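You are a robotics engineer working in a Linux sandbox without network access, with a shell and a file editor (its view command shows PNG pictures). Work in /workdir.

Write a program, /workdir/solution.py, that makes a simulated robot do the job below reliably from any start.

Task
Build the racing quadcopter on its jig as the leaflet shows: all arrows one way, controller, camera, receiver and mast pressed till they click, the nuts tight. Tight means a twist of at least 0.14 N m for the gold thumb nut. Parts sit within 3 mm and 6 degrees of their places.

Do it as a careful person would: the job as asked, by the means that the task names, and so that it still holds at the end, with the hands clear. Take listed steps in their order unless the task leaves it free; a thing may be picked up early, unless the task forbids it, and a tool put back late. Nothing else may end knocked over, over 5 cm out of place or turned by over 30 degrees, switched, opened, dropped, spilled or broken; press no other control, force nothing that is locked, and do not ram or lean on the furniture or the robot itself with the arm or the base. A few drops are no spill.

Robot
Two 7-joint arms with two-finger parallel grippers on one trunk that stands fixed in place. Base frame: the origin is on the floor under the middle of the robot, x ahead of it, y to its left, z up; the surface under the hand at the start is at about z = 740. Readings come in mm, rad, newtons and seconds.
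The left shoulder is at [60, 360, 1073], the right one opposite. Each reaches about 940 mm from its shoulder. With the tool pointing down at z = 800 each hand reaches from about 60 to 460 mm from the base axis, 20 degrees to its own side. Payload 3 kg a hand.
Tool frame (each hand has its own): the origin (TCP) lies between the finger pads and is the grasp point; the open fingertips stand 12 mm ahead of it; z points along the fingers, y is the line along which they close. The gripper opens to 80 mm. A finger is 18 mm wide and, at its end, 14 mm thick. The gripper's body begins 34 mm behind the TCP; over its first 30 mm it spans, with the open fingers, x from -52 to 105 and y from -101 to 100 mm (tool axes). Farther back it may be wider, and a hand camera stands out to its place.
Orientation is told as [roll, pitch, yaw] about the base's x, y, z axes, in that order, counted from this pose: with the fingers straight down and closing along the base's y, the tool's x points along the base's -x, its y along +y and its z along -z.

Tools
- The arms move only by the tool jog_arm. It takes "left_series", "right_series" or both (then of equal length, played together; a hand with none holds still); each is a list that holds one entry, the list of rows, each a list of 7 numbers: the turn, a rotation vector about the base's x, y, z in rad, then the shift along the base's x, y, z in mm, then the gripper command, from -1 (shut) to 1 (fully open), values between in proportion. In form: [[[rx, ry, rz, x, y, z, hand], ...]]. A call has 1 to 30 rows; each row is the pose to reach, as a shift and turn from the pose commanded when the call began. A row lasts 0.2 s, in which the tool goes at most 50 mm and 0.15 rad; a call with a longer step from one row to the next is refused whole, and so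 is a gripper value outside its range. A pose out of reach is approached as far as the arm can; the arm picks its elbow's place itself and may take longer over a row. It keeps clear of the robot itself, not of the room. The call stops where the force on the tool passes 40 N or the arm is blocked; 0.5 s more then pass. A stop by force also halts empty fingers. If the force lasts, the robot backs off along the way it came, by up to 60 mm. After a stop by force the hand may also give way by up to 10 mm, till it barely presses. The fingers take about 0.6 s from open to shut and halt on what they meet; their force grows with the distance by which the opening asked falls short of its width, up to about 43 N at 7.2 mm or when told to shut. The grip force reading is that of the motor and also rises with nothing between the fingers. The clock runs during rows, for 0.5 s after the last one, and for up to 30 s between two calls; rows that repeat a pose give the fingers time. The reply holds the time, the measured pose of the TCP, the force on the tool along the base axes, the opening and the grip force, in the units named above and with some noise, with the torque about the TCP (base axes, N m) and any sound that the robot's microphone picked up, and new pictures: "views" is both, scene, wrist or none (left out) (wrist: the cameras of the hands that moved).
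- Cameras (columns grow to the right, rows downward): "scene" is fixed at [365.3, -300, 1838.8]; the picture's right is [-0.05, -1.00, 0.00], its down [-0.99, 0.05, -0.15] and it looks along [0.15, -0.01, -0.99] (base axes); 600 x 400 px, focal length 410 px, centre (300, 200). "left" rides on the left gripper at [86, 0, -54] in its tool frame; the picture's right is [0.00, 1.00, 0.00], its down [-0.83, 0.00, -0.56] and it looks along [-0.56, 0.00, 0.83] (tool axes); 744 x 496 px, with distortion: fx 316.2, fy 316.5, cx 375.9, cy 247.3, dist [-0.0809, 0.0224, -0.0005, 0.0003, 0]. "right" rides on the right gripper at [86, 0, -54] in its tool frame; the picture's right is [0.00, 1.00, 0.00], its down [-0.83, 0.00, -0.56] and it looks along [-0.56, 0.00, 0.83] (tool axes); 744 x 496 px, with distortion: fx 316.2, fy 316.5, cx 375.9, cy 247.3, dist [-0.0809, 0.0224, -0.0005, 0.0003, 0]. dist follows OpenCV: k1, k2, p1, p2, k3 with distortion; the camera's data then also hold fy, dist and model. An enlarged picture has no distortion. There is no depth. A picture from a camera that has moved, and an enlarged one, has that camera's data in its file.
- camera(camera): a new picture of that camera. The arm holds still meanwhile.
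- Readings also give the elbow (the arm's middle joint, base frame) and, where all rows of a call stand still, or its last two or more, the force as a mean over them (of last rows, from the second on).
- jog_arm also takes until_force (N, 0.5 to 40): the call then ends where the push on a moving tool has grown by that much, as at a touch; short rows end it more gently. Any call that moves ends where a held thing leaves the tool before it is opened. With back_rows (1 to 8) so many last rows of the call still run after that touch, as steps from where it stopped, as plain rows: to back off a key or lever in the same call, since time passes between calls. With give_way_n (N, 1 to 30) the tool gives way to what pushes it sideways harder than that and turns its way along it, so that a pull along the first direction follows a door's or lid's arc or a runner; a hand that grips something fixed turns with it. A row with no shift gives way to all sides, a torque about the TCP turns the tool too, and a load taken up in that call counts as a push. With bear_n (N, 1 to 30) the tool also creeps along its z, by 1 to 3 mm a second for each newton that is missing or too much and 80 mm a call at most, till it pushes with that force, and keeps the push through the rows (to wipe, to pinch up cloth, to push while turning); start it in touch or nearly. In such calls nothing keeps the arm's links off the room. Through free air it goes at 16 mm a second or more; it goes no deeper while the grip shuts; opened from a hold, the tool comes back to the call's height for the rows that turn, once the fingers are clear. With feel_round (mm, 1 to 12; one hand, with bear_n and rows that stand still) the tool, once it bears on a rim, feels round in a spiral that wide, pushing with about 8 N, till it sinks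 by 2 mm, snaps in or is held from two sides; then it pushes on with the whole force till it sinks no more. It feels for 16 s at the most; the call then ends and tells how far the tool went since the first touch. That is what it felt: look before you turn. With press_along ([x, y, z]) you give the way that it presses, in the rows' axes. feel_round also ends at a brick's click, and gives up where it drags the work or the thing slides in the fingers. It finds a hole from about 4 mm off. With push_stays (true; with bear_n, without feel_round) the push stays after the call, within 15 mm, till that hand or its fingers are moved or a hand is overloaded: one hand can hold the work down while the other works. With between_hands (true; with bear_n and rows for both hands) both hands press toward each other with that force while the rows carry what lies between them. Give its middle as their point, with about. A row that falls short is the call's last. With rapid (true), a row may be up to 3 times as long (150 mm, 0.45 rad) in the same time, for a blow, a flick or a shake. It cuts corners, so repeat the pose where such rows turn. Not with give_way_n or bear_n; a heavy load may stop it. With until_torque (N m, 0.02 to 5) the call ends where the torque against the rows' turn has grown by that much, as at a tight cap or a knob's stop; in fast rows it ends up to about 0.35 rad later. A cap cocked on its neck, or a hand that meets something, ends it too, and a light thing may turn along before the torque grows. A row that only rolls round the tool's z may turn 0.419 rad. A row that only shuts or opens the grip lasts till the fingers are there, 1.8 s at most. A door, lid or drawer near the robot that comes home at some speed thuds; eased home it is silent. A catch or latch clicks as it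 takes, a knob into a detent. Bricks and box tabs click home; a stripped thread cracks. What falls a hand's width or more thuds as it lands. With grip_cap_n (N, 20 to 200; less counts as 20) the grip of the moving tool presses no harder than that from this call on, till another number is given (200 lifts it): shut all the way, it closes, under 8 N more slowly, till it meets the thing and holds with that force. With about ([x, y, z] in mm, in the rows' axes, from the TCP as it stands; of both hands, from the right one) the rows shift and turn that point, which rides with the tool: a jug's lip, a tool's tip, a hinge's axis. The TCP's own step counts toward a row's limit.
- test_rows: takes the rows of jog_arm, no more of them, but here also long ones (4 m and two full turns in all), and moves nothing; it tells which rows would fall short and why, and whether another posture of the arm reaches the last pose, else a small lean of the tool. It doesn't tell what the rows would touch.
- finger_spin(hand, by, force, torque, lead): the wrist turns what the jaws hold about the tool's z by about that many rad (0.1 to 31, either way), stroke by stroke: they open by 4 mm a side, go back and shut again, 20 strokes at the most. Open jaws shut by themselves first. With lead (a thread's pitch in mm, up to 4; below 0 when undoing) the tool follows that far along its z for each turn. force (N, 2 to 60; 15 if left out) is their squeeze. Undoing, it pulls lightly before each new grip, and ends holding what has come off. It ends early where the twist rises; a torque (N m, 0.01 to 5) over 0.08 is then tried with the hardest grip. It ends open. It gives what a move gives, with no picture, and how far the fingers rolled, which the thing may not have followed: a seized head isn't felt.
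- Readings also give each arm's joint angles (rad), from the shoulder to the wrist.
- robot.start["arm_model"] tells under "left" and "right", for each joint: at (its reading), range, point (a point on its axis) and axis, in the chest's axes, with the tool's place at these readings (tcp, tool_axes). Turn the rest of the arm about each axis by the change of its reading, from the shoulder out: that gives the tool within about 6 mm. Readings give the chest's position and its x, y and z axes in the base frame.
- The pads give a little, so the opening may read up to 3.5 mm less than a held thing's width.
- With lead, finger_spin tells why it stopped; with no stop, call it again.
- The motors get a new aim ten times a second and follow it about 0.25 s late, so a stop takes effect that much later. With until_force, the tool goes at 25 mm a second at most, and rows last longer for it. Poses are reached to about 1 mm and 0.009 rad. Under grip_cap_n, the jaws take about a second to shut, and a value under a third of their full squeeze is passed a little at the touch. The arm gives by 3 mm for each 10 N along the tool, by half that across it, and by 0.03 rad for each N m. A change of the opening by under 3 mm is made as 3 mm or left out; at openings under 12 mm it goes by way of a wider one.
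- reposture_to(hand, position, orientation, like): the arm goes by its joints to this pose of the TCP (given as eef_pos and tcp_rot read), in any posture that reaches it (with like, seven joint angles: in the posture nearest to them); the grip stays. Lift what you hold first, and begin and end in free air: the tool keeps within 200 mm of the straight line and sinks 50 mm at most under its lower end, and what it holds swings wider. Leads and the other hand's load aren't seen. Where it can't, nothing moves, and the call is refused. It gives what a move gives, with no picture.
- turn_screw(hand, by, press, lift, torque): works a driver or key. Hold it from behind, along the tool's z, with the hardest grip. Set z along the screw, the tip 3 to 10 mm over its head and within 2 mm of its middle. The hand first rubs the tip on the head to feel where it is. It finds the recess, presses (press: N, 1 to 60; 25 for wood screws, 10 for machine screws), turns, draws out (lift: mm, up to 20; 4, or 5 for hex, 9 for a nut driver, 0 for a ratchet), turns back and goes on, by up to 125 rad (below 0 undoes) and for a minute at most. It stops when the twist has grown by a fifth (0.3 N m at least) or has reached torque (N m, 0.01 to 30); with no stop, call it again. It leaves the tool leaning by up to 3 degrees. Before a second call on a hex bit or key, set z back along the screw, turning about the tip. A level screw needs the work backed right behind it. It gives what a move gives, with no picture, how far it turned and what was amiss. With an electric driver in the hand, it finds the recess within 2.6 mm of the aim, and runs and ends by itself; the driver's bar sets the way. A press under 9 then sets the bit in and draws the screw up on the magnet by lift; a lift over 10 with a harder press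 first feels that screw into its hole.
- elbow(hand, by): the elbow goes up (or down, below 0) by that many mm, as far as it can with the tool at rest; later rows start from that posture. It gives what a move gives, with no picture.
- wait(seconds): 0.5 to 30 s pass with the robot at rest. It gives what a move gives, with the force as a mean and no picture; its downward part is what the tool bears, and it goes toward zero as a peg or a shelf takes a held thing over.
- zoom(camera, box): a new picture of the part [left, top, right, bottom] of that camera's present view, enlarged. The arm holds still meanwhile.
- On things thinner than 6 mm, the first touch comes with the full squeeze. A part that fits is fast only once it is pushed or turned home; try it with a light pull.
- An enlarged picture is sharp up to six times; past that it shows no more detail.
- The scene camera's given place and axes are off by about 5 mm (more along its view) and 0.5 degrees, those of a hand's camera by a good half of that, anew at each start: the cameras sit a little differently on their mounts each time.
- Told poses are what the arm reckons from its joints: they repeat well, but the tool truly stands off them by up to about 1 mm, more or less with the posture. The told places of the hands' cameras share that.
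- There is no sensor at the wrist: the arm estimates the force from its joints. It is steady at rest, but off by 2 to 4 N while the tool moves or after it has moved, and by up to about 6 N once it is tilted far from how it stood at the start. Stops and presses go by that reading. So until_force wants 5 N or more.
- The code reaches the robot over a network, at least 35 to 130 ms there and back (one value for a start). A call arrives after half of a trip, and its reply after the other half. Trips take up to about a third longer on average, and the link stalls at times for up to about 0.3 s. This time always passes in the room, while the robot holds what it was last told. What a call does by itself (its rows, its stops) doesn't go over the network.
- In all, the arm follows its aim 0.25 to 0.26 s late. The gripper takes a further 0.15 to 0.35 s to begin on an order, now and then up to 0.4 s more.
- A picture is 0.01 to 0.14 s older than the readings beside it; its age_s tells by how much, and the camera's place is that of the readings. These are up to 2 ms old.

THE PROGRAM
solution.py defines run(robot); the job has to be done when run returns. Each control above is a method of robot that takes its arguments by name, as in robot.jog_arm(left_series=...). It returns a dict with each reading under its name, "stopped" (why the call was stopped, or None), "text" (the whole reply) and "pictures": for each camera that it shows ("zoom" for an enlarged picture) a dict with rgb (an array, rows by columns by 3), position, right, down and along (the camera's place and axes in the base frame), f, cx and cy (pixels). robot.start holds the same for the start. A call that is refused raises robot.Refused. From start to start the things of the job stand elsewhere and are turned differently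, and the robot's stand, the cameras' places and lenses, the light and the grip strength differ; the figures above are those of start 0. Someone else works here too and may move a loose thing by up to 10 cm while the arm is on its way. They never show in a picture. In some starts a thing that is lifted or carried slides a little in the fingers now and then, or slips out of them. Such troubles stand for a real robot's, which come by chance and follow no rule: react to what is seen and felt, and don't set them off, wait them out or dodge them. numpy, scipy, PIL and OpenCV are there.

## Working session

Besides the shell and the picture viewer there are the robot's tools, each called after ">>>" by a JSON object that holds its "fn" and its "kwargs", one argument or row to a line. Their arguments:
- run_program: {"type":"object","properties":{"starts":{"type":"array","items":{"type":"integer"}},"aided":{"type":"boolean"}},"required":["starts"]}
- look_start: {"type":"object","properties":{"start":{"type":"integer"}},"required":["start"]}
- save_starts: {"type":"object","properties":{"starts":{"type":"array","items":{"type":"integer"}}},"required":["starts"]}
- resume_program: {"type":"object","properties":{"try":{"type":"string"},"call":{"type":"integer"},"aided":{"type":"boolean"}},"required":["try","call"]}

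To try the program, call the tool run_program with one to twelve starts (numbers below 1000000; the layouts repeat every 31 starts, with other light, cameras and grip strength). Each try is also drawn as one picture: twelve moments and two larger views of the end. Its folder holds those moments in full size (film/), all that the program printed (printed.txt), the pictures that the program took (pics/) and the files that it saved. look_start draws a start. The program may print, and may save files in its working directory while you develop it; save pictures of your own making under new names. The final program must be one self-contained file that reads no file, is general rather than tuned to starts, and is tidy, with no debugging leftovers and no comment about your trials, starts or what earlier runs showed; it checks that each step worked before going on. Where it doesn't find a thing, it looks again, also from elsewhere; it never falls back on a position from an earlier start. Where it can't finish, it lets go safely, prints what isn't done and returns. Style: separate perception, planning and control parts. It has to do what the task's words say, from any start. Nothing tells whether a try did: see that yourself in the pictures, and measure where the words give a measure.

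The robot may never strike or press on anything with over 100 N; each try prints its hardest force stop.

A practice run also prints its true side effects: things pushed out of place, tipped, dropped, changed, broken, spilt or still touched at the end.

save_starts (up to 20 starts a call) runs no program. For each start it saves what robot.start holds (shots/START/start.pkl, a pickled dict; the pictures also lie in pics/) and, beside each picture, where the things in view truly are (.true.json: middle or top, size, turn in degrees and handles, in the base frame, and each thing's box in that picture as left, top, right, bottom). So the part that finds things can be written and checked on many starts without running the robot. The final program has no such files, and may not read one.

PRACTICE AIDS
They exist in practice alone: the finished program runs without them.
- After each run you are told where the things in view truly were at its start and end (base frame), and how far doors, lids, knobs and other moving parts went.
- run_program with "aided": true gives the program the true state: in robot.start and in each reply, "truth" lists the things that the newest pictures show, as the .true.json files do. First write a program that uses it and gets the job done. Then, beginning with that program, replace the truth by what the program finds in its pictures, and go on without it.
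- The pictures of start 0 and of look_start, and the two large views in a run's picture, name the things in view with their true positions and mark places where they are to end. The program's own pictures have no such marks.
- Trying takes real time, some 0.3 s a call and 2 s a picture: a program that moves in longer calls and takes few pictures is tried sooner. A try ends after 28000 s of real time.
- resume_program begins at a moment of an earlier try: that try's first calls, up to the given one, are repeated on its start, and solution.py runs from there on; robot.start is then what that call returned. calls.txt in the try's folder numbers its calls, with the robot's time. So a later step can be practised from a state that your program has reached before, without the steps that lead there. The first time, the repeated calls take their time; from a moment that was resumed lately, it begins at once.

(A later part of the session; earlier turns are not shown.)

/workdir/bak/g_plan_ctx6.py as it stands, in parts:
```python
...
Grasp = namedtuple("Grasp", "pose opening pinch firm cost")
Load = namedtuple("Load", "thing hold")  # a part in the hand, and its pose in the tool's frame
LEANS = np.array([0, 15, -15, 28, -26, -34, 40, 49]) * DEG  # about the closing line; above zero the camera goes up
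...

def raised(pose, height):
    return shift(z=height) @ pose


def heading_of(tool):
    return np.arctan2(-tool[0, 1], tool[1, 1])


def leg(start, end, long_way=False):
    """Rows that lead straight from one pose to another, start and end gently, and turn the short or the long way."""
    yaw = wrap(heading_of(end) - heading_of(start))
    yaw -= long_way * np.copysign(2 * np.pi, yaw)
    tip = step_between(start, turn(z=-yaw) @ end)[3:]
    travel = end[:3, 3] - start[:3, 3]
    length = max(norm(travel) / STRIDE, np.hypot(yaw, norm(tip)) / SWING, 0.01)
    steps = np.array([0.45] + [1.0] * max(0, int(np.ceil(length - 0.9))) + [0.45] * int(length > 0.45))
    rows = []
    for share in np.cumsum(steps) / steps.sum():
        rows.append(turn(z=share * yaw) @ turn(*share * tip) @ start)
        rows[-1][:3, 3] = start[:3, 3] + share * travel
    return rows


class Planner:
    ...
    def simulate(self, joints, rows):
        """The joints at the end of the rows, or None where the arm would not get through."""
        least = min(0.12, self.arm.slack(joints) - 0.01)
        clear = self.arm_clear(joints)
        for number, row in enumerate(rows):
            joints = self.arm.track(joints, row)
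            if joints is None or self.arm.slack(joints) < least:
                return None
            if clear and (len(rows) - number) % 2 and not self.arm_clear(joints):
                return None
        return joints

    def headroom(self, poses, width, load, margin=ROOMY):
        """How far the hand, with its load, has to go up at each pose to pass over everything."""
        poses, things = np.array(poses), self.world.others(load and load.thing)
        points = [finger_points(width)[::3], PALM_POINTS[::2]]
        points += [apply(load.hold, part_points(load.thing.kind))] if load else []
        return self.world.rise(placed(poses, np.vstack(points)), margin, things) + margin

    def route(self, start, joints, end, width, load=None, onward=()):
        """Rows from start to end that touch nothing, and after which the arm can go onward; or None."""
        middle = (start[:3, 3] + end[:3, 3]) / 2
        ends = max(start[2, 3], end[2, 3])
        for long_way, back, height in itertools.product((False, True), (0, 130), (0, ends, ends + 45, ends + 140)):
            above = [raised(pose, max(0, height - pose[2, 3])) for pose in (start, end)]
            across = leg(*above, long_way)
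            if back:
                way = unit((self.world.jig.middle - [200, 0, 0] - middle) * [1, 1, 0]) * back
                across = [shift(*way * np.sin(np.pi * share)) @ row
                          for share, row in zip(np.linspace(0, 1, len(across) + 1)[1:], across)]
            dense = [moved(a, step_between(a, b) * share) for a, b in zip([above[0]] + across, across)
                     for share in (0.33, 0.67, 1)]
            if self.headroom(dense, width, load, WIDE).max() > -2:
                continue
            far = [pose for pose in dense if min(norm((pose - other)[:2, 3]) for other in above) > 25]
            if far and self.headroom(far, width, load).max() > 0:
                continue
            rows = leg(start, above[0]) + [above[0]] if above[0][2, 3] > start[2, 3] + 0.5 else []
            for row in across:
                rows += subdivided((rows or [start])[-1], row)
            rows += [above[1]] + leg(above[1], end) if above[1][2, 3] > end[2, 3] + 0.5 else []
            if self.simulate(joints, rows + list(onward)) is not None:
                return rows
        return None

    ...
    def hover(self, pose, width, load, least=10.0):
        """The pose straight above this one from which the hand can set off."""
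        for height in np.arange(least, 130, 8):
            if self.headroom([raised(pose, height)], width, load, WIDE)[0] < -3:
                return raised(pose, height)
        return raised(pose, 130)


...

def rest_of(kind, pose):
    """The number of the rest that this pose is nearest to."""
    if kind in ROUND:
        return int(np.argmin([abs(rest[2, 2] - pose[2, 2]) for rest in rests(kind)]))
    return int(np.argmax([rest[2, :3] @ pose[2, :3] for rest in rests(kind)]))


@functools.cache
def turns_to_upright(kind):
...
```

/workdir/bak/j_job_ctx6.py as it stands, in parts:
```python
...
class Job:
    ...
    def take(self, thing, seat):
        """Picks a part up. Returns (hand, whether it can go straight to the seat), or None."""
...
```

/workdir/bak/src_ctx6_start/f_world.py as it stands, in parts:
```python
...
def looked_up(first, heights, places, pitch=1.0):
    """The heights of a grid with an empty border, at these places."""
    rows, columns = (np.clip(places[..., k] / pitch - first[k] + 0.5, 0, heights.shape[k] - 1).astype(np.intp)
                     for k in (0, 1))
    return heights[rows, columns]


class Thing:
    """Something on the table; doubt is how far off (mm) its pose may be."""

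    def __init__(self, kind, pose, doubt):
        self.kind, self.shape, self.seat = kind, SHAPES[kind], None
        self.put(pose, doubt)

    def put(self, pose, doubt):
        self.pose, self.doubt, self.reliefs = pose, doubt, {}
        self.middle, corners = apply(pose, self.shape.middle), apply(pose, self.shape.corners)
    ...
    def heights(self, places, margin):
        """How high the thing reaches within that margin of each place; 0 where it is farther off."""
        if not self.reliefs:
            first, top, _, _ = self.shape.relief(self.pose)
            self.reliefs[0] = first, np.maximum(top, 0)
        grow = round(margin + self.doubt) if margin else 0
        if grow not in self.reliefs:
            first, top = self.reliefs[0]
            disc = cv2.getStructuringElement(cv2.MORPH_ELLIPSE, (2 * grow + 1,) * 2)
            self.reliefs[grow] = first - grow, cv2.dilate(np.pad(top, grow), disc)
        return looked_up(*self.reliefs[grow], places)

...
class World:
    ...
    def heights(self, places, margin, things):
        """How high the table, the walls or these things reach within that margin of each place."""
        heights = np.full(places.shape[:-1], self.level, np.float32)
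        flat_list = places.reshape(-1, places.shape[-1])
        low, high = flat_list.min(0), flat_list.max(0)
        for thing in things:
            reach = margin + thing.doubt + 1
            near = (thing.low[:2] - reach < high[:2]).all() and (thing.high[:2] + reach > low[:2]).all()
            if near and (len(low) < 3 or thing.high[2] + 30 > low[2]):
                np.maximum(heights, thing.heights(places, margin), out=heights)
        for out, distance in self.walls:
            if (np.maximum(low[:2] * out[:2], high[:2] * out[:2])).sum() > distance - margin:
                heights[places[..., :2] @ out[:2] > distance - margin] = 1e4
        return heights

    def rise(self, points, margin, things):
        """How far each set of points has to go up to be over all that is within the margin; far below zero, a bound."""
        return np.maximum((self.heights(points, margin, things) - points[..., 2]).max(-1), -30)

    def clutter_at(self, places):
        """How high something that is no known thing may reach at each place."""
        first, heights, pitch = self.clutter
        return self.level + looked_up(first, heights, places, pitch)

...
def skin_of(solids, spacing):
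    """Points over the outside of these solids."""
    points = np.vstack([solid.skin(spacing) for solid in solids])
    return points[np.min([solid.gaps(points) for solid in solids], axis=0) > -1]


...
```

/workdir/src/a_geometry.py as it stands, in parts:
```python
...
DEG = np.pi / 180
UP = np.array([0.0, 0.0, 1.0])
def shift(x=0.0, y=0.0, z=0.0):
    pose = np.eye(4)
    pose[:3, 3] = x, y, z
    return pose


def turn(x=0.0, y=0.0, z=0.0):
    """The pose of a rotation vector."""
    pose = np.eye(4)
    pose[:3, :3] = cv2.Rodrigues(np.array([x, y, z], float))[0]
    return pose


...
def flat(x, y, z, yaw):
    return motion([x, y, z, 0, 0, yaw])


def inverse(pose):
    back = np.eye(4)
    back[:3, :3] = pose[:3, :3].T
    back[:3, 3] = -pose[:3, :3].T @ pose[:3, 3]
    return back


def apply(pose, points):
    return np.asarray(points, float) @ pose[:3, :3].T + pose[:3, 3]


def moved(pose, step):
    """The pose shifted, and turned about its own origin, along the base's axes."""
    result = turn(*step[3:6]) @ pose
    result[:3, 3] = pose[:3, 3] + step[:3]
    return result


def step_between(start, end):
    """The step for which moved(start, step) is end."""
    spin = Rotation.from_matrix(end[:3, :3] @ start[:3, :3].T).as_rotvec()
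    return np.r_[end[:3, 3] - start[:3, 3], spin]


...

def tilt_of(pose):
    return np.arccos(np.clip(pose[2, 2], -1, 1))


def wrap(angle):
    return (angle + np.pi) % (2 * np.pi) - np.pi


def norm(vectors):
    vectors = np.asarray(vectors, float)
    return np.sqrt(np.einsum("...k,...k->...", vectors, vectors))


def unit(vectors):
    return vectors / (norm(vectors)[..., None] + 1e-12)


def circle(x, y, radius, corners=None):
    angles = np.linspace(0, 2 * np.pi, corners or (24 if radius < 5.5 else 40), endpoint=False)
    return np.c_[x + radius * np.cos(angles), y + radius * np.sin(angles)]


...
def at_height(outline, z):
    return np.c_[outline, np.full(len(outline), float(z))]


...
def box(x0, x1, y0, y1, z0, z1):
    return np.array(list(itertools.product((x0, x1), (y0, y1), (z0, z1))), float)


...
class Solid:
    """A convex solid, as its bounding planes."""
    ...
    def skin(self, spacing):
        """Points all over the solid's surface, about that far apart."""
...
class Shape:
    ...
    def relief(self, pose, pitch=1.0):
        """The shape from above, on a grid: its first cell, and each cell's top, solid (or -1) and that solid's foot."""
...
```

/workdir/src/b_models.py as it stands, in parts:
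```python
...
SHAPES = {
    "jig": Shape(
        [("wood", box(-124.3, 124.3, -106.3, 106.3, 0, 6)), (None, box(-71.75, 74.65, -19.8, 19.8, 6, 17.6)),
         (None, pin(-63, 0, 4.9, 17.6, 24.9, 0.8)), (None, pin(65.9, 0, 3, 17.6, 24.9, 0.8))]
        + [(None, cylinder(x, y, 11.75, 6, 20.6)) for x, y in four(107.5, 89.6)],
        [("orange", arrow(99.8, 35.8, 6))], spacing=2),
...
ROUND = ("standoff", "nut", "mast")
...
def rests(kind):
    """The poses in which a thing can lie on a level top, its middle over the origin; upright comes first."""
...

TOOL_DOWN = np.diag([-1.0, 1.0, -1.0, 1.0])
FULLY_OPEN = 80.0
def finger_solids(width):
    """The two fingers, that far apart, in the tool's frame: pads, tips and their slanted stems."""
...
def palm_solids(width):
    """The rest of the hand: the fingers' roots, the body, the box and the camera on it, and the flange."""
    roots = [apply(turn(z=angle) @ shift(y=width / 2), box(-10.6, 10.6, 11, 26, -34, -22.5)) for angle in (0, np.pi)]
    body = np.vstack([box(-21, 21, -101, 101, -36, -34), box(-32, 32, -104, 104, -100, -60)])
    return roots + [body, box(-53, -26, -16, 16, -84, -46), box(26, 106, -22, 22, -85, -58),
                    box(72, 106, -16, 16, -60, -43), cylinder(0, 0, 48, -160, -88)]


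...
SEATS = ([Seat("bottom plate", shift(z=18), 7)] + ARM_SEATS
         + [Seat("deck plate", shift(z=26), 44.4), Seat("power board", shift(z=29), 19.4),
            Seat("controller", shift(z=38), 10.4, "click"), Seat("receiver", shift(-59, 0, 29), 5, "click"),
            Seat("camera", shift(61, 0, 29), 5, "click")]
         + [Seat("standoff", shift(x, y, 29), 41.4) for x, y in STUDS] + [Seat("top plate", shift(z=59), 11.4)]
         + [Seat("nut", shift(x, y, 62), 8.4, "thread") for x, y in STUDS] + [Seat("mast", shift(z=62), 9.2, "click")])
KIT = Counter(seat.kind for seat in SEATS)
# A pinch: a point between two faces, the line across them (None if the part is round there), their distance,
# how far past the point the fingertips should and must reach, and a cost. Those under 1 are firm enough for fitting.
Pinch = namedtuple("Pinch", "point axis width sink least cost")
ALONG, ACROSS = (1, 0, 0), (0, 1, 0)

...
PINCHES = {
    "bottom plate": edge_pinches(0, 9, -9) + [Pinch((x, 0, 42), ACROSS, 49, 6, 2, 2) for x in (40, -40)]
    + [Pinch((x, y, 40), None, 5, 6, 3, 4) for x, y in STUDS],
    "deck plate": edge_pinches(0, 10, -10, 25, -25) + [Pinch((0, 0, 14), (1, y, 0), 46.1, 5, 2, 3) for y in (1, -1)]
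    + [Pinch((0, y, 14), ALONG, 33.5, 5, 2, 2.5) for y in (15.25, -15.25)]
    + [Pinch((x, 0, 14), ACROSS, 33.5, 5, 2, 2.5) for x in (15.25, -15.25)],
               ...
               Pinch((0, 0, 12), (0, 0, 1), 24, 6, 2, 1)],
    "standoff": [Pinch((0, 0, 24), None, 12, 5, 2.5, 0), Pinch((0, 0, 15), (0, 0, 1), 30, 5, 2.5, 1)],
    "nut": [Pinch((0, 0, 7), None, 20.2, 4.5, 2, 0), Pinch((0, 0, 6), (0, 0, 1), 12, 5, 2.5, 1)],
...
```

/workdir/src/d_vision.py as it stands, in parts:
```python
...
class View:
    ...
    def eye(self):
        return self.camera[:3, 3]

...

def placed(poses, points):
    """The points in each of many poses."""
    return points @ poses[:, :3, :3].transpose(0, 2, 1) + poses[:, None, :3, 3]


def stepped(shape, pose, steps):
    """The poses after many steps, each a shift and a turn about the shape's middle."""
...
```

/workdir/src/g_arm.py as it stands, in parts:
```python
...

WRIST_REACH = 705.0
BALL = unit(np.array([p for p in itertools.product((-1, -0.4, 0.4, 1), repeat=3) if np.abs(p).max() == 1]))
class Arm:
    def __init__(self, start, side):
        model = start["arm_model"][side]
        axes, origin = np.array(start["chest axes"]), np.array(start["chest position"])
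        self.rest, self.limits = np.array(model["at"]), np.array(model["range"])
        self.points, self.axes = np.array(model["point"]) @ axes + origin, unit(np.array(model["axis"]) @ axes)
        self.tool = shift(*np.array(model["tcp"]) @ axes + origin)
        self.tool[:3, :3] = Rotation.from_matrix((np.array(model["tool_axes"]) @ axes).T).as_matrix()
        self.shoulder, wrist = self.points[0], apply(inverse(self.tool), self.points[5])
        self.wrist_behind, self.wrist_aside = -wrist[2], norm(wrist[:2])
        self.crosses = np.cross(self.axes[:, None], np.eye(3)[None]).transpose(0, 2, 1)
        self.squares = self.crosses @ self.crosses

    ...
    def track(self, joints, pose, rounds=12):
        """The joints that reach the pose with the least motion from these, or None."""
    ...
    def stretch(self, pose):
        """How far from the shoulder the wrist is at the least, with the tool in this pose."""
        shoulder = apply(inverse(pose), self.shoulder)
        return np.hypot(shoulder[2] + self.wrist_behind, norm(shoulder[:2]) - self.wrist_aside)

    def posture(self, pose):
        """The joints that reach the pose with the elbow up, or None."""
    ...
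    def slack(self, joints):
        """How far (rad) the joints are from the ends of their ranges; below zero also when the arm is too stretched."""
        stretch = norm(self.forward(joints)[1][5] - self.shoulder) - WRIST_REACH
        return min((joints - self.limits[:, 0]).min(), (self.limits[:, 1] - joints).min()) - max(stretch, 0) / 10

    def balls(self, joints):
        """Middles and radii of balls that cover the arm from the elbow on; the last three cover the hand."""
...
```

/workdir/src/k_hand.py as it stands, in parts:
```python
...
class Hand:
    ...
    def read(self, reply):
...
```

```bash
cd /workdir/src && python3 - <<'EOF'
s=open('d_vision.py').read()
blk='''def placed(poses, points):
    """The points in each of many poses."""
    return points @ poses[:, :3, :3].transpose(0, 2, 1) + poses[:, None, :3, 3]


'''
assert blk in s; open('d_vision.py','w').write(s.replace(blk,''))
s=open('a_geometry.py').read()
s=s.replace('def moved(pose, step):',blk+'''def raised(pose, height):
    return shift(z=height) @ pose


def moved(pose, step):''')
s=s.replace('''def tilt_of(pose):''','''def heading_of(tool):
    """How far a tool that points down is turned about the upright."""
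    return np.arctan2(-tool[0, 1], tool[1, 1])


def tilt_of(pose):''')
open('a_geometry.py','w').write(s)

s=open('b_models.py').read()
s=s.replace('''TOOL_DOWN = np.diag''','''def rest_of(kind, pose):
    """The number of the rest that this pose is nearest to."""
    if kind in ROUND:
        return int(np.argmin([abs(rest[2, 2] - pose[2, 2]) for rest in rests(kind)]))
    return int(np.argmax([rest[2, :3] @ pose[2, :3] for rest in rests(kind)]))


TOOL_DOWN = np.diag''')
s=s.replace('''# how far past the point the fingertips should and must reach, and a cost. Those under 1 are firm enough for fitting.
Pinch = namedtuple("Pinch", "point axis width sink least cost")''','''# how far past the point the fingertips should and must reach, and a cost. Those under 1 are firm enough for fitting.
# In a skew pinch the pads do not lie flat on faces, so the part may turn between them.
Pinch = namedtuple("Pinch", "point axis width sink least cost skew", defaults=[False])''')
s=s.replace('''    "standoff": [Pinch((0, 0, 24), None, 12, 5, 2.5, 0), Pinch((0, 0, 15), (0, 0, 1), 30, 5, 2.5, 1)],''',
'''    "standoff": [Pinch((0, 0, 24), None, 12, 5, 2.5, 0), Pinch((0, 0, 6), None, 12, 5, 2.5, 1),
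                 Pinch((0, 0, 15), (0, 0, 1), 30, 5, 2.5, 1)],''')
open('b_models.py','w').write(s)
EOF
cat > c_world.py <<'EOF'
# =====================================================================================
# The world: what stands where, and how high the hand has to be to clear it
# =====================================================================================

TIGHT, WIDE, ROOMY = 1.2, 4.0, 12.0  # sideways margins: for the fingers, for the rest of the hand, and on the way
Load = namedtuple("Load", "thing hold")  # a part in the hand, and its pose in the tool's frame


def looked_up(first, heights, places, pitch=1.0):
    """The heights of a grid with an empty border, at these places."""
    rows, columns = (np.clip(places[..., k] / pitch - first[k] + 0.5, 0, heights.shape[k] - 1).astype(np.intp)
                     for k in (0, 1))
    return heights[rows, columns]


class Thing:
    """Something on the table; doubt is how far off (mm) its pose may be."""

    def __init__(self, kind, pose, doubt):
        self.kind, self.shape, self.seat = kind, SHAPES[kind], None
        self.put(pose, doubt)

    def put(self, pose, doubt):
        self.pose, self.doubt, self.reliefs = pose, doubt, {}
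        self.middle, corners = apply(pose, self.shape.middle), apply(pose, self.shape.corners)
        self.low, self.high = corners.min(0), corners.max(0)

    @property
    def body(self):
        return self.shape, self.pose

    def heights(self, places, margin):
        """How high the thing reaches within that margin of each place; 0 where it is farther off."""
        if not self.reliefs:
            first, top, _, _ = self.shape.relief(self.pose)
            self.reliefs[0] = first, np.maximum(top, 0)
        grow = round(margin + self.doubt) if margin else 0
        if grow not in self.reliefs:
            first, top = self.reliefs[0]
            disc = cv2.getStructuringElement(cv2.MORPH_ELLIPSE, (2 * grow + 1,) * 2)
            self.reliefs[grow] = first - grow, cv2.dilate(np.pad(top, grow), disc)
        return looked_up(*self.reliefs[grow], places)

    def lies_on(self, other):
        if (self.low[:2] > other.high[:2]).any() or (self.high[:2] < other.low[:2]).any():
            return False
        first, _, owner, foot = self.shape.relief(self.pose)
        below = other.heights(np.argwhere(owner >= 0) + first, 0)
        gaps = (foot[owner >= 0] - below)[below > 0]
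        return len(gaps) > 8 and np.median(gaps) > -2.5


class World:
    def __init__(self, level):
        self.level, self.things, self.walls, self.jig = level, [], [], None
        self.hints, self.random = [], np.random.default_rng(0)
        self.clutter = np.zeros(2), np.zeros((1, 1), np.float32), 1.0

    def loose(self, *kinds):
        return [thing for thing in self.things if thing.kind in (kinds or KIT) and not thing.seat]

    def fixed(self):
        return [thing for thing in self.things if thing.kind not in KIT or thing.seat]

    def others(self, *left_out):
        return [thing for thing in self.things if thing not in left_out]

    def missing(self, kind):
        return KIT[kind] - sum(thing.kind == kind for thing in self.things)

    def occupant(self, seat):
        return next((thing for thing in self.things if thing.seat is seat), None)

    def open_seats(self, *kinds):
        return [seat for seat in SEATS if seat.kind in (kinds or KIT) and not self.occupant(seat)]

    @functools.cached_property
    def finished_build(self):
        return [Thing(seat.kind, self.jig.pose @ seat.pose, 0.0) for seat in SEATS]

    def to_come(self, seat):
        """The parts that will be built in between now and this seat's turn."""
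        earlier = itertools.takewhile(lambda pair: pair[0] is not seat, zip(SEATS, self.finished_build))
        return [thing for other, thing in earlier if not self.occupant(other)]

    def heights(self, places, margin, things):
        """How high the table, the walls or these things reach within that margin of each place."""
        heights = np.full(places.shape[:-1], self.level, np.float32)
        flat_list = places.reshape(-1, places.shape[-1])
        low, high = flat_list.min(0), flat_list.max(0)
        for thing in things:
            reach = margin + thing.doubt + 1
            near = (thing.low[:2] - reach < high[:2]).all() and (thing.high[:2] + reach > low[:2]).all()
            if near and (len(low) < 3 or thing.high[2] + 30 > low[2]):
                np.maximum(heights, thing.heights(places, margin), out=heights)
        for out, distance in self.walls:
            if (np.maximum(low[:2] * out[:2], high[:2] * out[:2])).sum() > distance - margin:
                heights[places[..., :2] @ out[:2] > distance - margin] = 1e4
        return heights

    def rise(self, points, margin, things):
        """How far each set of points has to go up to be over all that is within the margin; far below zero, a bound."""
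        return np.maximum((self.heights(points, margin, things) - points[..., 2]).max(-1), -30)

    def clutter_at(self, places):
        """How high something that is no known thing may reach at each place."""
        first, heights, pitch = self.clutter
        return self.level + looked_up(first, heights, places, pitch)


def skin_of(solids, spacing):
    """Points over the outside of these solids."""
    points = np.vstack([solid.skin(spacing) for solid in solids])
    return points[np.min([solid.gaps(points) for solid in solids], axis=0) > -1]


@functools.cache
def part_points(kind):
    return skin_of(SHAPES[kind].solids, 3.5)


PAD = box(-9, 9, 0, 14.3, -5.3, 12)
FINGER_POINTS = skin_of([Solid(corners) for corners in (PAD, finger_solids(0)[2], palm_solids(0)[0])], 2.6)
PALM_POINTS = skin_of([Solid(corners) for corners in palm_solids(0)[2:]], 8.0)
PALM_POINTS = PALM_POINTS[(PALM_POINTS[:, 2] > -99) | (norm(PALM_POINTS[:, :2]) > 45)]


def finger_points(width):
    one = FINGER_POINTS + [0, width / 2, 0]
    return np.vstack([one, one * [-1, -1, 1]])


def finger_rise(world, poses, width, things, margin=TIGHT):
    return world.rise(placed(poses, finger_points(width)), margin, things) + 0.3


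def palm_rise(world, poses, things, margin=WIDE):
    return world.rise(placed(poses, PALM_POINTS), margin, things) + 2.5


def hand_rise(world, poses, width, things, margin=TIGHT):
    return np.maximum(finger_rise(world, poses, width, things, margin), palm_rise(world, poses, things))
EOF
cat > h_route.py <<'EOF'
# =====================================================================================
# Planning, part 2: routes through free air
# =====================================================================================

STRIDE, SWING = 46.0, 0.14  # the longest step and turn of one row
PARKS = {"left": shift(360, 520, 1000) @ TOOL_DOWN, "right": shift(380, -380, 990) @ TOOL_DOWN}


def leg(start, end, long_way=False):
    """Rows that lead straight from one pose to another, start and end gently, and turn the short or the long way."""
    yaw = wrap(heading_of(end) - heading_of(start))
    yaw -= long_way * np.copysign(2 * np.pi, yaw)
    tip = step_between(start, turn(z=-yaw) @ end)[3:]
    travel = end[:3, 3] - start[:3, 3]
    length = max(norm(travel) / STRIDE, np.hypot(yaw, norm(tip)) / SWING, 0.01)
    steps = np.array([0.45] + [1.0] * max(0, int(np.ceil(length - 0.9))) + [0.45] * int(length > 0.45))
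    rows = []
    for share in np.cumsum(steps) / steps.sum():
        rows.append(turn(z=share * yaw) @ turn(*share * tip) @ start)
        rows[-1][:3, 3] = start[:3, 3] + share * travel
    return rows


def subdivided(start, end):
    step = step_between(start, end)
    count = int(max(norm(step[:3]) / 49.5, norm(step[3:]) / 0.148)) + 1
    return [moved(start, step * k / count) for k in range(1, count + 1)]


def put_at(pose, place):
    return shift(*place - pose[:3, 3]) @ pose


class Planner:
    """Plans for one arm, while the other one is parked."""

    def __init__(self, world, arm, other):
        self.world, self.arm, self.beside = world, arm, other.balls(other.posture(PARKS[other.side]))

    def arm_clear(self, joints):
        middles, radii = self.arm.balls(joints)
        gaps = norm(middles[:, None] - self.beside[0]) - radii[:, None] - self.beside[1]
        points = (middles[:, None] + radii[:, None, None] * BALL)[:-3].reshape(-1, 3)
        return gaps.min() > 40 and self.world.rise(points, WIDE, self.world.things) < -5

    def reaches(self, pose):
        joints = self.arm.posture(pose)
        return joints is not None and self.arm.slack(joints) > 0.17 and self.arm_clear(joints)

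    def simulate(self, joints, rows):
        """The joints at the end of the rows, or None where the arm would not get through."""
        least = min(0.1, self.arm.slack(joints) - 0.01)
        grace = 0 if self.arm_clear(joints) else 5
        for number, row in enumerate(rows):
            joints = self.arm.track(joints, row)
            if joints is None or self.arm.slack(joints) < least:
                return None
            if number >= grace and (len(rows) - number) % 2 and not self.arm_clear(joints):
                return None
        return joints

    def headroom(self, poses, width, load, margin=ROOMY):
        """How far the hand, with its load, has to go up at each pose to pass over everything."""
        poses, things = np.array(poses), self.world.others(load and load.thing)
        points = [finger_points(width)[::3], PALM_POINTS[::2]]
        points += [apply(load.hold, part_points(load.thing.kind))] if load else []
        points = placed(poses, np.vstack(points))
        clutter = (self.world.clutter_at(points) - points[..., 2]).max(1) if margin == ROOMY else -np.inf
        return np.maximum(self.world.rise(points, margin, things) + margin, np.minimum(clutter, 60 + self.world.level - poses[:, 2, 3]))

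    def crossings(self, start, end):
        """Ways from above the start to above the end: straight across, or by a place where the hand can turn freely."""
        top, shoulder = max(start[2, 3], end[2, 3]), self.arm.shoulder
        hubs = [shoulder + 460 * unit((place - shoulder) * [1, 1, 0]) for place in (self.world.jig.middle, shoulder + [4, -np.sign(shoulder[1]), 0])]
        for hub, long_way, height in itertools.product([None] + hubs, (False, True), (0, top, top + 45, top + 140)):
            first, last = (raised(pose, max(0, height - pose[2, 3])) for pose in (start, end))
            if hub is None:
                yield first, leg(first, last, long_way)
            else:
                there, back = (put_at(pose, np.r_[hub[:2], max(height, self.world.level + 150)]) for pose in (first, last))
                yield first, leg(first, there) + leg(there, back, long_way) + leg(back, last)

    def route(self, start, joints, end, width, load=None, onward=()):
        """Rows from start to end that touch nothing, and after which the arm can go onward; or None."""
        for first, across in self.crossings(start, end):
            dense = [moved(a, step_between(a, b) * share) for a, b in zip([first] + across, across) for share in (0.33, 0.67, 1)]
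            if self.headroom(dense, width, load, WIDE).max() > -2:
                continue
            far = [pose for pose in dense if min(norm((pose - other)[:2, 3]) for other in (start, end)) > 45]
            if far and self.headroom(far, width, load).max() > 0:
                continue
            rows = leg(start, first) + [first] if first[2, 3] > start[2, 3] + 0.5 else []
            rows += across + (across[-1:] + leg(across[-1], end) if across[-1][2, 3] > end[2, 3] + 0.5 else [])
            if self.simulate(joints, rows + list(onward)) is not None:
                return rows
        return None

    def viewpoint(self, pose):
        """The pose, a little way back from this one, from which the open hand's camera looks at what it is to take."""
        for back in (pose @ shift(z=-50), raised(pose, 50)):
            rise = self.headroom([back], FULLY_OPEN, None, WIDE)[0] + 4
            if rise < 45:
                return raised(back, max(0, rise))
        return None

    def hover(self, pose, width, load, least=10.0):
        """The pose straight above this one from which the hand can set off."""
        for height in np.arange(least, 130, 8):
            if self.headroom([raised(pose, height)], width, load, WIDE)[0] < -3:
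                return raised(pose, height)
        return raised(pose, 130)
EOF
python3 - <<'EOF'
s=open('/workdir/src/g_arm.py').read()
s=s.replace("WRIST_REACH = 705.0","WRIST_REACH = 710.0")
s=s.replace('''        model = start["arm_model"][side]
''','''        self.side, model = side, start["arm_model"][side]
''')
open('/workdir/src/g_arm.py','w').write(s)
EOF
cat > i_grasp.py <<'EOF'
# =====================================================================================
# Planning, part 3: grasps, ways to let go, and strokes that draw a far part nearer
# =====================================================================================

Grasp = namedtuple("Grasp", "pose opening pinch firm cost")
Release = namedtuple("Release", "turns cost pose rest")
Stroke = namedtuple("Stroke", "start pull cost")
LEANS = np.array([0, 15, -15, 28, -26, -34, 40, 49, 55]) * DEG  # about the closing line; above zero the camera goes up
LEAN_AT_RELEASE = {"standoff": 9 * DEG, "mast": 9 * DEG, "nut": 15 * DEG, "camera": 20 * DEG, "receiver": 20 * DEG,
                   "controller": 30 * DEG, "power board": 30 * DEG}
HOES = ("orange arm", "white arm")


def tool_frame(across, ahead):
    pose = np.eye(4)
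    ahead = unit(ahead - (ahead @ across) * across)
    pose[:3, :3] = np.c_[np.cross(across, ahead), across, ahead]
    return pose


def pinch_poses(pose, pinch):
    """Each way to set the fingers at this pinch of a part: the tool's pose, its lean, and whether it is square on."""
    point, upright = apply(pose, pinch.point), pose[2, 2] > 0.85
    lines = np.outer((1, -1), unit(np.array(pinch.axis, float))) if pinch.axis else at_height(circle(0, 0, 1, 24), 0)
    for across in lines @ pose[:3, :3].T:
        if abs(across[2]) > (0.45 if pinch.axis or upright else 0.14):
            continue
        if upright:
            yield shift(*point) @ tool_frame(across, -pose[:3, 2]) @ shift(z=pinch.sink - 12), 0.0, True
        for closing in [unit(across * [1, 1, 0])] * int(abs(across[2]) < 0.27) + [across] * int(abs(across[2]) > 0.14):
            for lean in LEANS[int(pose[2, 2] > 0.9995):]:
                inset = shift(4.5 * np.clip(lean / 0.5, -1, 1), 0, pinch.sink * (1 - 0.3 * abs(lean)) - 12)
                yield shift(*point) @ tool_frame(closing, -UP) @ turn(y=lean) @ inset, lean, False


def skew_pinches(thing):
    """Pinches along every level line through a small part that is not round from above."""
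    if thing.shape.radius > 45 or thing.kind in ROUND and abs(thing.pose[2, 2]) > 0.7:
        return []
    middle = np.r_[thing.shape.solids[0].middle[:2], thing.shape.middle[2]]
    points, pinches = part_points(thing.kind) - middle, []
    for line in at_height(circle(0, 0, 1, 24)[:12], 0):
        along, aside = np.array([line, np.cross(UP, line)]) @ thing.pose[:3, :3]
        extent = points[np.abs(points @ aside) < 11] @ along
        point = middle + along * (extent.max() + extent.min()) / 2
        pinches.append(Pinch(tuple(point), tuple(along), np.ptp(extent), 5, 0.8, 2.5, True))
    return pinches


def grasps(world, thing, things, pinches):
    """The grasps at these pinches of a part at which the hand touches none of these things, cheapest first."""
    found, spare = [], 0 if "plate" in thing.kind else 1
    for pinch in pinches:
        options = list(pinch_poses(thing.pose, pinch))
        if not options:
            continue
        poses = np.array([option[0] for option in options])
        tips = [placed(poses, (PAD[PAD[:, 1] == 0] + [0, pinch.width / 2, 0]) * [1, side, 1])[..., 2].min(1) for side in (1, -1)]
        limit = apply(thing.pose, pinch.point)[2] - np.minimum(tips[0], tips[1]) - 10 * np.abs(poses[:, 2, 1]) - pinch.least + 1e-6
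        shut = np.maximum(finger_rise(world, poses, pinch.width, things) + spare, palm_rise(world, poses, things + [thing]))
        todo = np.flatnonzero(shut < limit)
        for play, price in ((13, 0.0), (7.5, 0.5)):
            opening = min(pinch.width + play, FULLY_OPEN)
            if not len(todo):
                break
            rise = np.maximum(shut[todo], finger_rise(world, poses[todo], opening, things + [thing]) + spare).clip(0)
            fits = rise < limit[todo]
            chosen, rise, todo = todo[fits], rise[fits], todo[~fits]
            if not len(chosen):
                continue
            final = poses[chosen].copy()
            final[:, 2, 3] += rise
            palm = placed(final, PALM_POINTS[::3])
            price = price + 0.5 * (finger_rise(world, final, opening, things, WIDE) > 1)
            price = price + 0.5 * (palm_rise(world, final, things, ROOMY) > -3)
            price = price + 1.5 * ((world.clutter_at(palm) > palm[..., 2]).sum(1) > 2)
            for pose, index, extra in zip(final, chosen, price + rise / 8):
                _, lean, square = options[index]
                found.append(Grasp(pose, opening, pinch, square and pinch.cost < 1, pinch.cost + abs(lean) * 1.5 + extra))
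    return sorted(found, key=lambda grasp: grasp.cost)


def load_of(thing, tool, pinch):
    """The load as the fingers leave it when they shut at that pinch: square between their pads."""
    hold = inverse(tool) @ thing.pose
    point = apply(hold, pinch.point)
    if pinch.axis:
        line = hold[:3, :3] @ unit(np.array(pinch.axis, float))
        spin = np.cross(line * np.sign(line[1]), ACROSS) * ([0, 0, 1] if "plate" in thing.kind else 1)
    else:
        spin = np.cross(hold[:3, 2], hold[:3, 2] * [1, 0, 1])
    hold = shift(*point * [1, 0, 1]) @ turn(*spin) @ shift(*-point) @ hold
    if thing.kind == "standoff" and hold[2, 2] > 0:  # its two ends are alike
        hold = hold @ shift(z=30) @ turn(x=np.pi)
    return Load(thing, hold)


def seat_options(world, seat, load, width):
    """The ways to bring a part to its seat, as (cost, tool pose, opening at which to let go), cheapest first."""
    spins = np.linspace(0, 2 * np.pi, 24, endpoint=False) if seat.kind in ROUND else [0]
    poses = np.array([world.jig.pose @ seat.pose @ turn(z=spin) @ inverse(load.hold) for spin in spins])
    things = world.others(load.thing) + world.to_come(seat)
    shut, options = hand_rise(world, poses, width, things), {}
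    for play, price in ((5, 1.0), (8, 0.4), (13, 0.0)):
        opening = min(width + play, FULLY_OPEN)
        rise = np.maximum(shut, finger_rise(world, poses, opening, things))
        price = price + 0.5 * (finger_rise(world, poses, opening, things, WIDE) > 0.5)
        options.update({k: (price[k], poses[k], opening) for k in np.flatnonzero(rise < 0.6)})
    return sorted(options.values(), key=lambda option: option[0])


@functools.cache
def turns_to_upright(kind):
    """For each rest of a part, how many times it has to be set down anew until it stands upright."""
    ups = [rest[2, :3] for rest in rests(kind)]
    lines = [unit(np.array(pinch.axis or ALONG, float)) for pinch in PINCHES[kind]]
    counts = [0] + [4] * (len(ups) - 1)
    for _, (a, b) in itertools.product(range(3), itertools.permutations(range(len(ups)), 2)):
        if ups[a] @ ups[b] > -0.3 and any(abs(line @ ups[a]) < 0.3 and abs(line @ ups[b]) < 0.3 for line in lines):
            counts[a] = min(counts[a], counts[b] + 1)
    return counts


def releases(level, load, opening, skew):
    """The ways to set the load down at the origin of a bare table, best first. A skew load keeps its side down."""
    kind, found = load.thing.kind, []
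    hand = np.vstack([finger_points(opening)[::2], PALM_POINTS[::3]])
    margins = np.where(hand[:, 2] < -33, 3.0, 0.2)
    for number, rest in enumerate(rests(kind)):
        if kind in ROUND and number:
            down = inverse(load.hold)[:2, 2]
            rest = rest @ turn(z=np.arctan2(-rest[2, 1], -rest[2, 0]) - np.arctan2(down[1], down[0]))
        tool = rest @ inverse(load.hold)
        if abs(tool[2, 1]) > 0.45 or skew and number != rest_of(kind, load.thing.pose):
            continue
        for lean in np.arange(0, LEAN_AT_RELEASE.get(kind, 6 * DEG) + 1e-6, 3 * DEG):
            pose = turn(*tool[:3, 1] * lean * np.sign(np.cross(tool[:3, 2], -UP) @ tool[:3, 1])) @ rest
            pose = raised(pose, -apply(pose, load.thing.shape.corners)[:, 2].min())
            drop = max(0.0, (margins - apply(pose @ inverse(load.hold), hand)[:, 2]).max())
            if drop < (2.5 if load.thing.shape.radius < 50 else 7) and (pose @ inverse(load.hold))[2, 2] < -0.35:
                found.append(Release(turns_to_upright(kind)[number], 4 * lean + drop / 3, raised(pose, level + drop), raised(rest, level)))
                break
    return sorted(found, key=lambda release: release[:2])


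def free_spots(world, thing, shoulders, avoid):
    """Places on the bare table, within easy reach from these shoulders, that have room for a part; best first."""
    jig, pitch = world.jig.middle, 5.0
    places = np.stack(np.mgrid[jig[0] - 340:jig[0] + 150:pitch, jig[1] - 420:jig[1] + 520:pitch], -1)
    taken = world.heights(places, WIDE, world.others(thing)) > world.level + 1
    taken |= world.clutter_at(places) > world.level + 1
    taken |= (np.abs(places - jig[:2]) < np.abs(world.jig.high - jig)[:2] + 15).all(-1)
    room = distance_transform_edt(np.pad(~taken, 1))[1:-1, 1:-1] * pitch
    reach = np.max([norm(places - shoulder[:2]) for shoulder in shoulders], axis=0)
    cost = (-np.minimum(room - 0.8 * thing.shape.radius, 40) / 12 + np.maximum(reach - 660, 0) / 30
            + norm(places - thing.middle[:2]) / 600 + norm(places - jig[:2]) / 400)
    for out, distance in world.walls:
        cost += np.maximum(130 - distance + places @ out[:2], 0) / 30
    for other in avoid:
        cost += np.maximum(150 + thing.shape.radius / 2 - norm(places - other.middle[:2]), 0) / 15
    cost[(room < min(thing.shape.radius, 34) + 4) | (reach > 780)] = np.inf
    spots = []
    while len(spots) < 16 and np.isfinite(cost.min()):
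        spots.append(places[np.unravel_index(cost.argmin(), cost.shape)])
        cost[norm(places - spots[-1]) < 35] = np.inf
    return spots


def is_hoe(load):
    """Whether a motor arm is held by its motor so that its bar slopes away from the hand."""
    bar = -load.hold[:3, 0]
    return load.thing.kind in HOES and bar[2] > 0.4 and abs(bar[1]) < 0.15 and inverse(load.hold)[0, 3] > 80


def strokes(world, load, width, target, shoulder, things):
    """The ways to lower the bar's end behind a far part and to draw that toward the shoulder, cheapest first."""
    home, points, found = np.arctan2(*(shoulder - target.middle)[1::-1]), apply(target.pose, part_points(target.kind)), []
    bar, tip = apply(load.hold, part_points(load.thing.kind)), SHAPES[load.thing.kind].corners[:, 0].min()
    aims = [apply(target.pose, pinch.point) for pinch in PINCHES[target.kind] if pinch.cost < 1][:3 if target.shape.radius > 50 else 1]
    for aim, aside in itertools.product(aims, (0, 10, -10, 20, -20, 30, -30, 42, -42)):
        frame = flat(*aim[:2], target.low[2], home + aside * DEG)
        pulls = np.arange(8, 121, 8)
        path = world.heights(points[:, :2] + pulls[:, None, None] * frame[:2, 0], WIDE, things).max(1) < target.low[2] + 1
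        length = pulls[np.cumprod(path) > 0].max(initial=0) - 12
        band = apply(inverse(frame), points)
        band = band[np.abs(band[:, 1]) < 10]
        for slope in np.array([38, 32, 26, 21]) * DEG if length > 30 else []:
            behind = (band[:, 0] - (band[:, 2] + 0.5) / np.tan(slope)).min() - 2
            start = frame @ shift(behind, 0, 2.5) @ turn(y=-slope) @ shift(-tip) @ inverse(load.hold)
            poses = np.array([shift(*frame[:3, 0] * pull) @ start for pull in np.linspace(0, length + 6, 12)])
            clear = (hand_rise(world, poses, width, things, WIDE) < -2) & (world.rise(placed(poses, bar), WIDE, things) < -1)
            pull = (length + 6) * (np.cumprod(clear).sum() - 1) / 11
            if pull > 35 and hand_rise(world, poses[:1], width, [target], WIDE)[0] < -2:
                found.append(Stroke(start, pull * frame[:3, 0], abs(aside) / 40 - 3 * slope - pull / 40))
    return sorted(found, key=lambda stroke: stroke.cost)
EOF
cat > j_tactics.py <<'EOF'
# =====================================================================================
# Planning, part 4: what to do next with a part.
# A goal is what the part is wanted for: a seat to fill, or a far part to draw nearer with it.
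# =====================================================================================

Move = namedtuple("Move", "side grasp direct")  # direct: in this grasp the part can serve its goal at once
EASY_STRETCH = 688.0


def turn_between(start, end):
    return norm(step_between(start, end)[3:])


class Tactics:
    def __init__(self, world, planners):
        self.world, self.planners, self.verdicts = world, planners, {}

    def nearest_side(self, thing):
        return min(self.planners, key=lambda side: norm(thing.middle - self.planners[side].arm.shoulder))

    def side_for(self, goal):
        return self.nearest_side(goal) if isinstance(goal, Thing) else "right"

    def last_seat(self, thing):
        return self.world.open_seats(thing.kind)[-1]

    def strain(self, side, pose):
        return max(0.0, self.planners[side].arm.stretch(pose) - EASY_STRETCH) / 10

    def can_take(self, side, grasp):
        """Whether the arm gets to the grasp, to the place above it, and to the place from which it looks at it."""
        planner = self.planners[side]
        if not planner.reaches(grasp.pose):
            return False
        poses = planner.viewpoint(grasp.pose), planner.hover(grasp.pose, FULLY_OPEN, None)
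        return all(pose is not None and planner.reaches(pose) for pose in poses)

    def all_grasps(self, thing, things):
        """Pairs of side and grasp that are not plainly too far; the skew ones come last."""
        for pinches in (PINCHES[thing.kind], skew_pinches(thing)):
            for grasp, side in itertools.product(grasps(self.world, thing, things, pinches), ("right", "left")):
                if self.planners[side].arm.stretch(grasp.pose) < WRIST_REACH:
                    yield side, grasp

    def seat_poses(self, seat, load, width, start):
        """The (tool pose, opening to let go) pairs with which the right hand can seat the load, best first."""
        options = seat_options(self.world, seat, load, width)
        options.sort(key=lambda option: option[0] + 0.1 * turn_between(start, option[1]) + 0.15 * abs(heading_of(option[1])))
        return ((pose, opening) for _, pose, opening in options if self.planners["right"].reaches(pose))

    def strokes(self, target, load, width, things):
        """The strokes on a far part that the nearer arm can make with this load, best first."""
        side = self.nearest_side(target)
        planner = self.planners[side]
        options = strokes(self.world, load, width, target, planner.arm.shoulder, things)
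        options.sort(key=lambda stroke: stroke.cost + self.strain(side, stroke.start))
        return (stroke for stroke in options if all(
            planner.reaches(pose) for pose in (stroke.start, raised(stroke.start, 40), shift(*stroke.pull) @ stroke.start)))

    def serves(self, thing, grasp, goal):
        load = load_of(thing, grasp.pose, grasp.pinch)
        if isinstance(goal, Thing):
            return is_hoe(load) and any(self.strokes(goal, load, grasp.pinch.width, self.world.others(thing, goal)))
        return grasp.firm and any(self.seat_poses(goal, load, grasp.pinch.width, grasp.pose))

    def first_release(self, thing, grasp):
        load = load_of(thing, grasp.pose, grasp.pinch)
        return next(iter(releases(self.world.level, load, grasp.opening, grasp.pinch.skew)), None)

    def promising(self, thing, goal, things):
        """Whether a part that lay there could next be used for the goal, or at least be turned toward upright."""
        side, turns = self.side_for(goal), turns_to_upright(thing.kind)[rest_of(thing.kind, thing.pose)]
        for grasp in grasps(self.world, thing, things, PINCHES[thing.kind]):
            if self.strain(side, grasp.pose) == 0:
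                release = turns and self.first_release(thing, grasp)
                useful = release and release.turns < turns if turns else self.serves(thing, grasp, goal)
                if useful and self.can_take(side, grasp):
                    return True
        return False

    def set_downs(self, side, load, width, skew, start, goal, avoid=()):
        """Tool poses at which to let go of the load so that it is nearer to its goal, each with the part's pose then."""
        world, thing, planner = self.world, load.thing, self.planners[side]
        opening, things = min(width + 9, FULLY_OPEN), world.others(thing)
        later = things + ([] if isinstance(goal, Thing) else world.to_come(goal))
        spots = free_spots(world, thing, [planner.arm.shoulder, self.planners[self.side_for(goal)].arm.shoulder], avoid)
        for release, spot in itertools.product(releases(world.level, load, opening, skew)[:2], spots):
            ahead = heading_of(start) - heading_of(release.pose @ inverse(load.hold))
            frames = np.array([flat(*spot, 0, ahead + k * np.pi / 6) for k in sorted(range(-6, 6), key=abs)])
            tools, points = frames @ release.pose @ inverse(load.hold), placed(frames @ release.rest, part_points(thing.kind))
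            free = world.heights(points[..., :2], ROOMY, things).max(1) < world.level + 1
            free &= (world.clutter_at(points) > world.level + 1).mean(1) < 0.1
            free &= hand_rise(world, tools, opening, things, WIDE) < 0.6
            for frame, tool in zip(frames[free], tools[free]):
                if self.strain(side, tool) == 0 and planner.reaches(tool):
                    if self.promising(Thing(thing.kind, frame @ release.rest, 2.0), goal, later):
                        yield tool, frame @ release.rest

    def direct_moves(self, thing, goal, start):
        side, options = self.side_for(goal), grasps(self.world, thing, self.world.others(thing), PINCHES[thing.kind])
        for grasp in sorted(options, key=lambda grasp: self.effort(side, grasp, start)):
            if self.strain(side, grasp.pose) < 3 and self.serves(thing, grasp, goal) and self.can_take(side, grasp):
                yield Move(side, grasp, True)

    def effort(self, side, grasp, start):
        return (grasp.cost + 0.25 * turn_between(start, grasp.pose) + 0.1 * abs(heading_of(grasp.pose))
                + self.strain(side, grasp.pose) + 0.3 * (side == "left"))

    def moves(self, thing, goal, at_once, starts):
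        """The ways to take a part with the hands that stand at these starts, best first."""
        if at_once and self.side_for(goal) in starts:
            yield from self.direct_moves(thing, goal, starts[self.side_for(goal)])
        ranked = []
        for side, grasp in self.all_grasps(thing, self.world.others(thing)):
            release = side in starts and self.first_release(thing, grasp)
            if release:
                ranked.append((10 * release.turns + release.cost + self.effort(side, grasp, starts[side]), side, grasp))
        reachable = (entry for entry in sorted(ranked, key=lambda entry: entry[0]) if self.can_take(*entry[1:]))
        for _, side, grasp in itertools.islice(reachable, 12):
            load = load_of(thing, grasp.pose, grasp.pinch)
            if any(self.set_downs(side, load, grasp.pinch.width, grasp.pinch.skew, grasp.pose, goal)):
                yield Move(side, grasp, False)

    def awkward(self, thing):
        """Whether a part would be hard to take, if it stayed where it is until its turn."""
        place = thing.kind, *np.round(thing.middle / 4)
        if place not in self.verdicts:
            later = self.world.fixed() + self.world.to_come(self.last_seat(thing))
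            self.verdicts[place] = not any(self.strain(side, grasp.pose) == 0 and self.can_take(side, grasp)
                                           for side, grasp in self.all_grasps(thing, later))
        return self.verdicts[place]

    def fewest_in_the_way(self, thing, ways):
        """The loose parts that block that one of the ways which has the fewest; a way is a test for one part."""
        near = [other for other in self.world.loose() if other is not thing and norm(other.middle - thing.middle) < 330]
        return min(([other for other in near if blocks(other)] for blocks in itertools.islice(ways, 25)), key=len, default=None)

    def pinch_blockers(self, thing):
        """The loose parts that keep the hands from a part; None if no hand would reach it even without them."""
        return self.fewest_in_the_way(thing, (
            lambda other, grasp=grasp: hand_rise(self.world, grasp.pose[None], grasp.opening, [other])[0] > 0.05
            for side, grasp in self.all_grasps(thing, self.world.fixed())
            if self.planners[side].reaches(grasp.pose)))

    def stroke_blockers(self, target):
        """The loose parts that are in the way of drawing a far part nearer; None if it cannot be done anyhow."""
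        hoe = Thing(HOES[0], np.eye(4), 0.0)
        pinch = PINCHES[hoe.kind][-1]
        loads = [load_of(hoe, pose, pinch) for pose, lean, _ in pinch_poses(hoe.pose, pinch) if round(lean / DEG) in (-34, 49)]

        def blocks(other, stroke, load):
            shares = np.linspace(0, min(1, 70 / norm(stroke.pull)), 8)[:, None, None]
            points = np.vstack([apply(target.pose, part_points(target.kind)) + UP, apply(stroke.start, np.vstack(
                [apply(load.hold, part_points(hoe.kind)), finger_points(pinch.width), PALM_POINTS]))]) + shares * stroke.pull
            return (other.heights(points, WIDE + 2) > points[..., 2] - 3).any()

        return self.fewest_in_the_way(target, (
            functools.partial(blocks, stroke=stroke, load=load) for load in filter(is_hoe, loads)
            for stroke in itertools.islice(self.strokes(target, load, pinch.width, self.world.fixed()), 12)))
EOF
```

```text
(no output)
```

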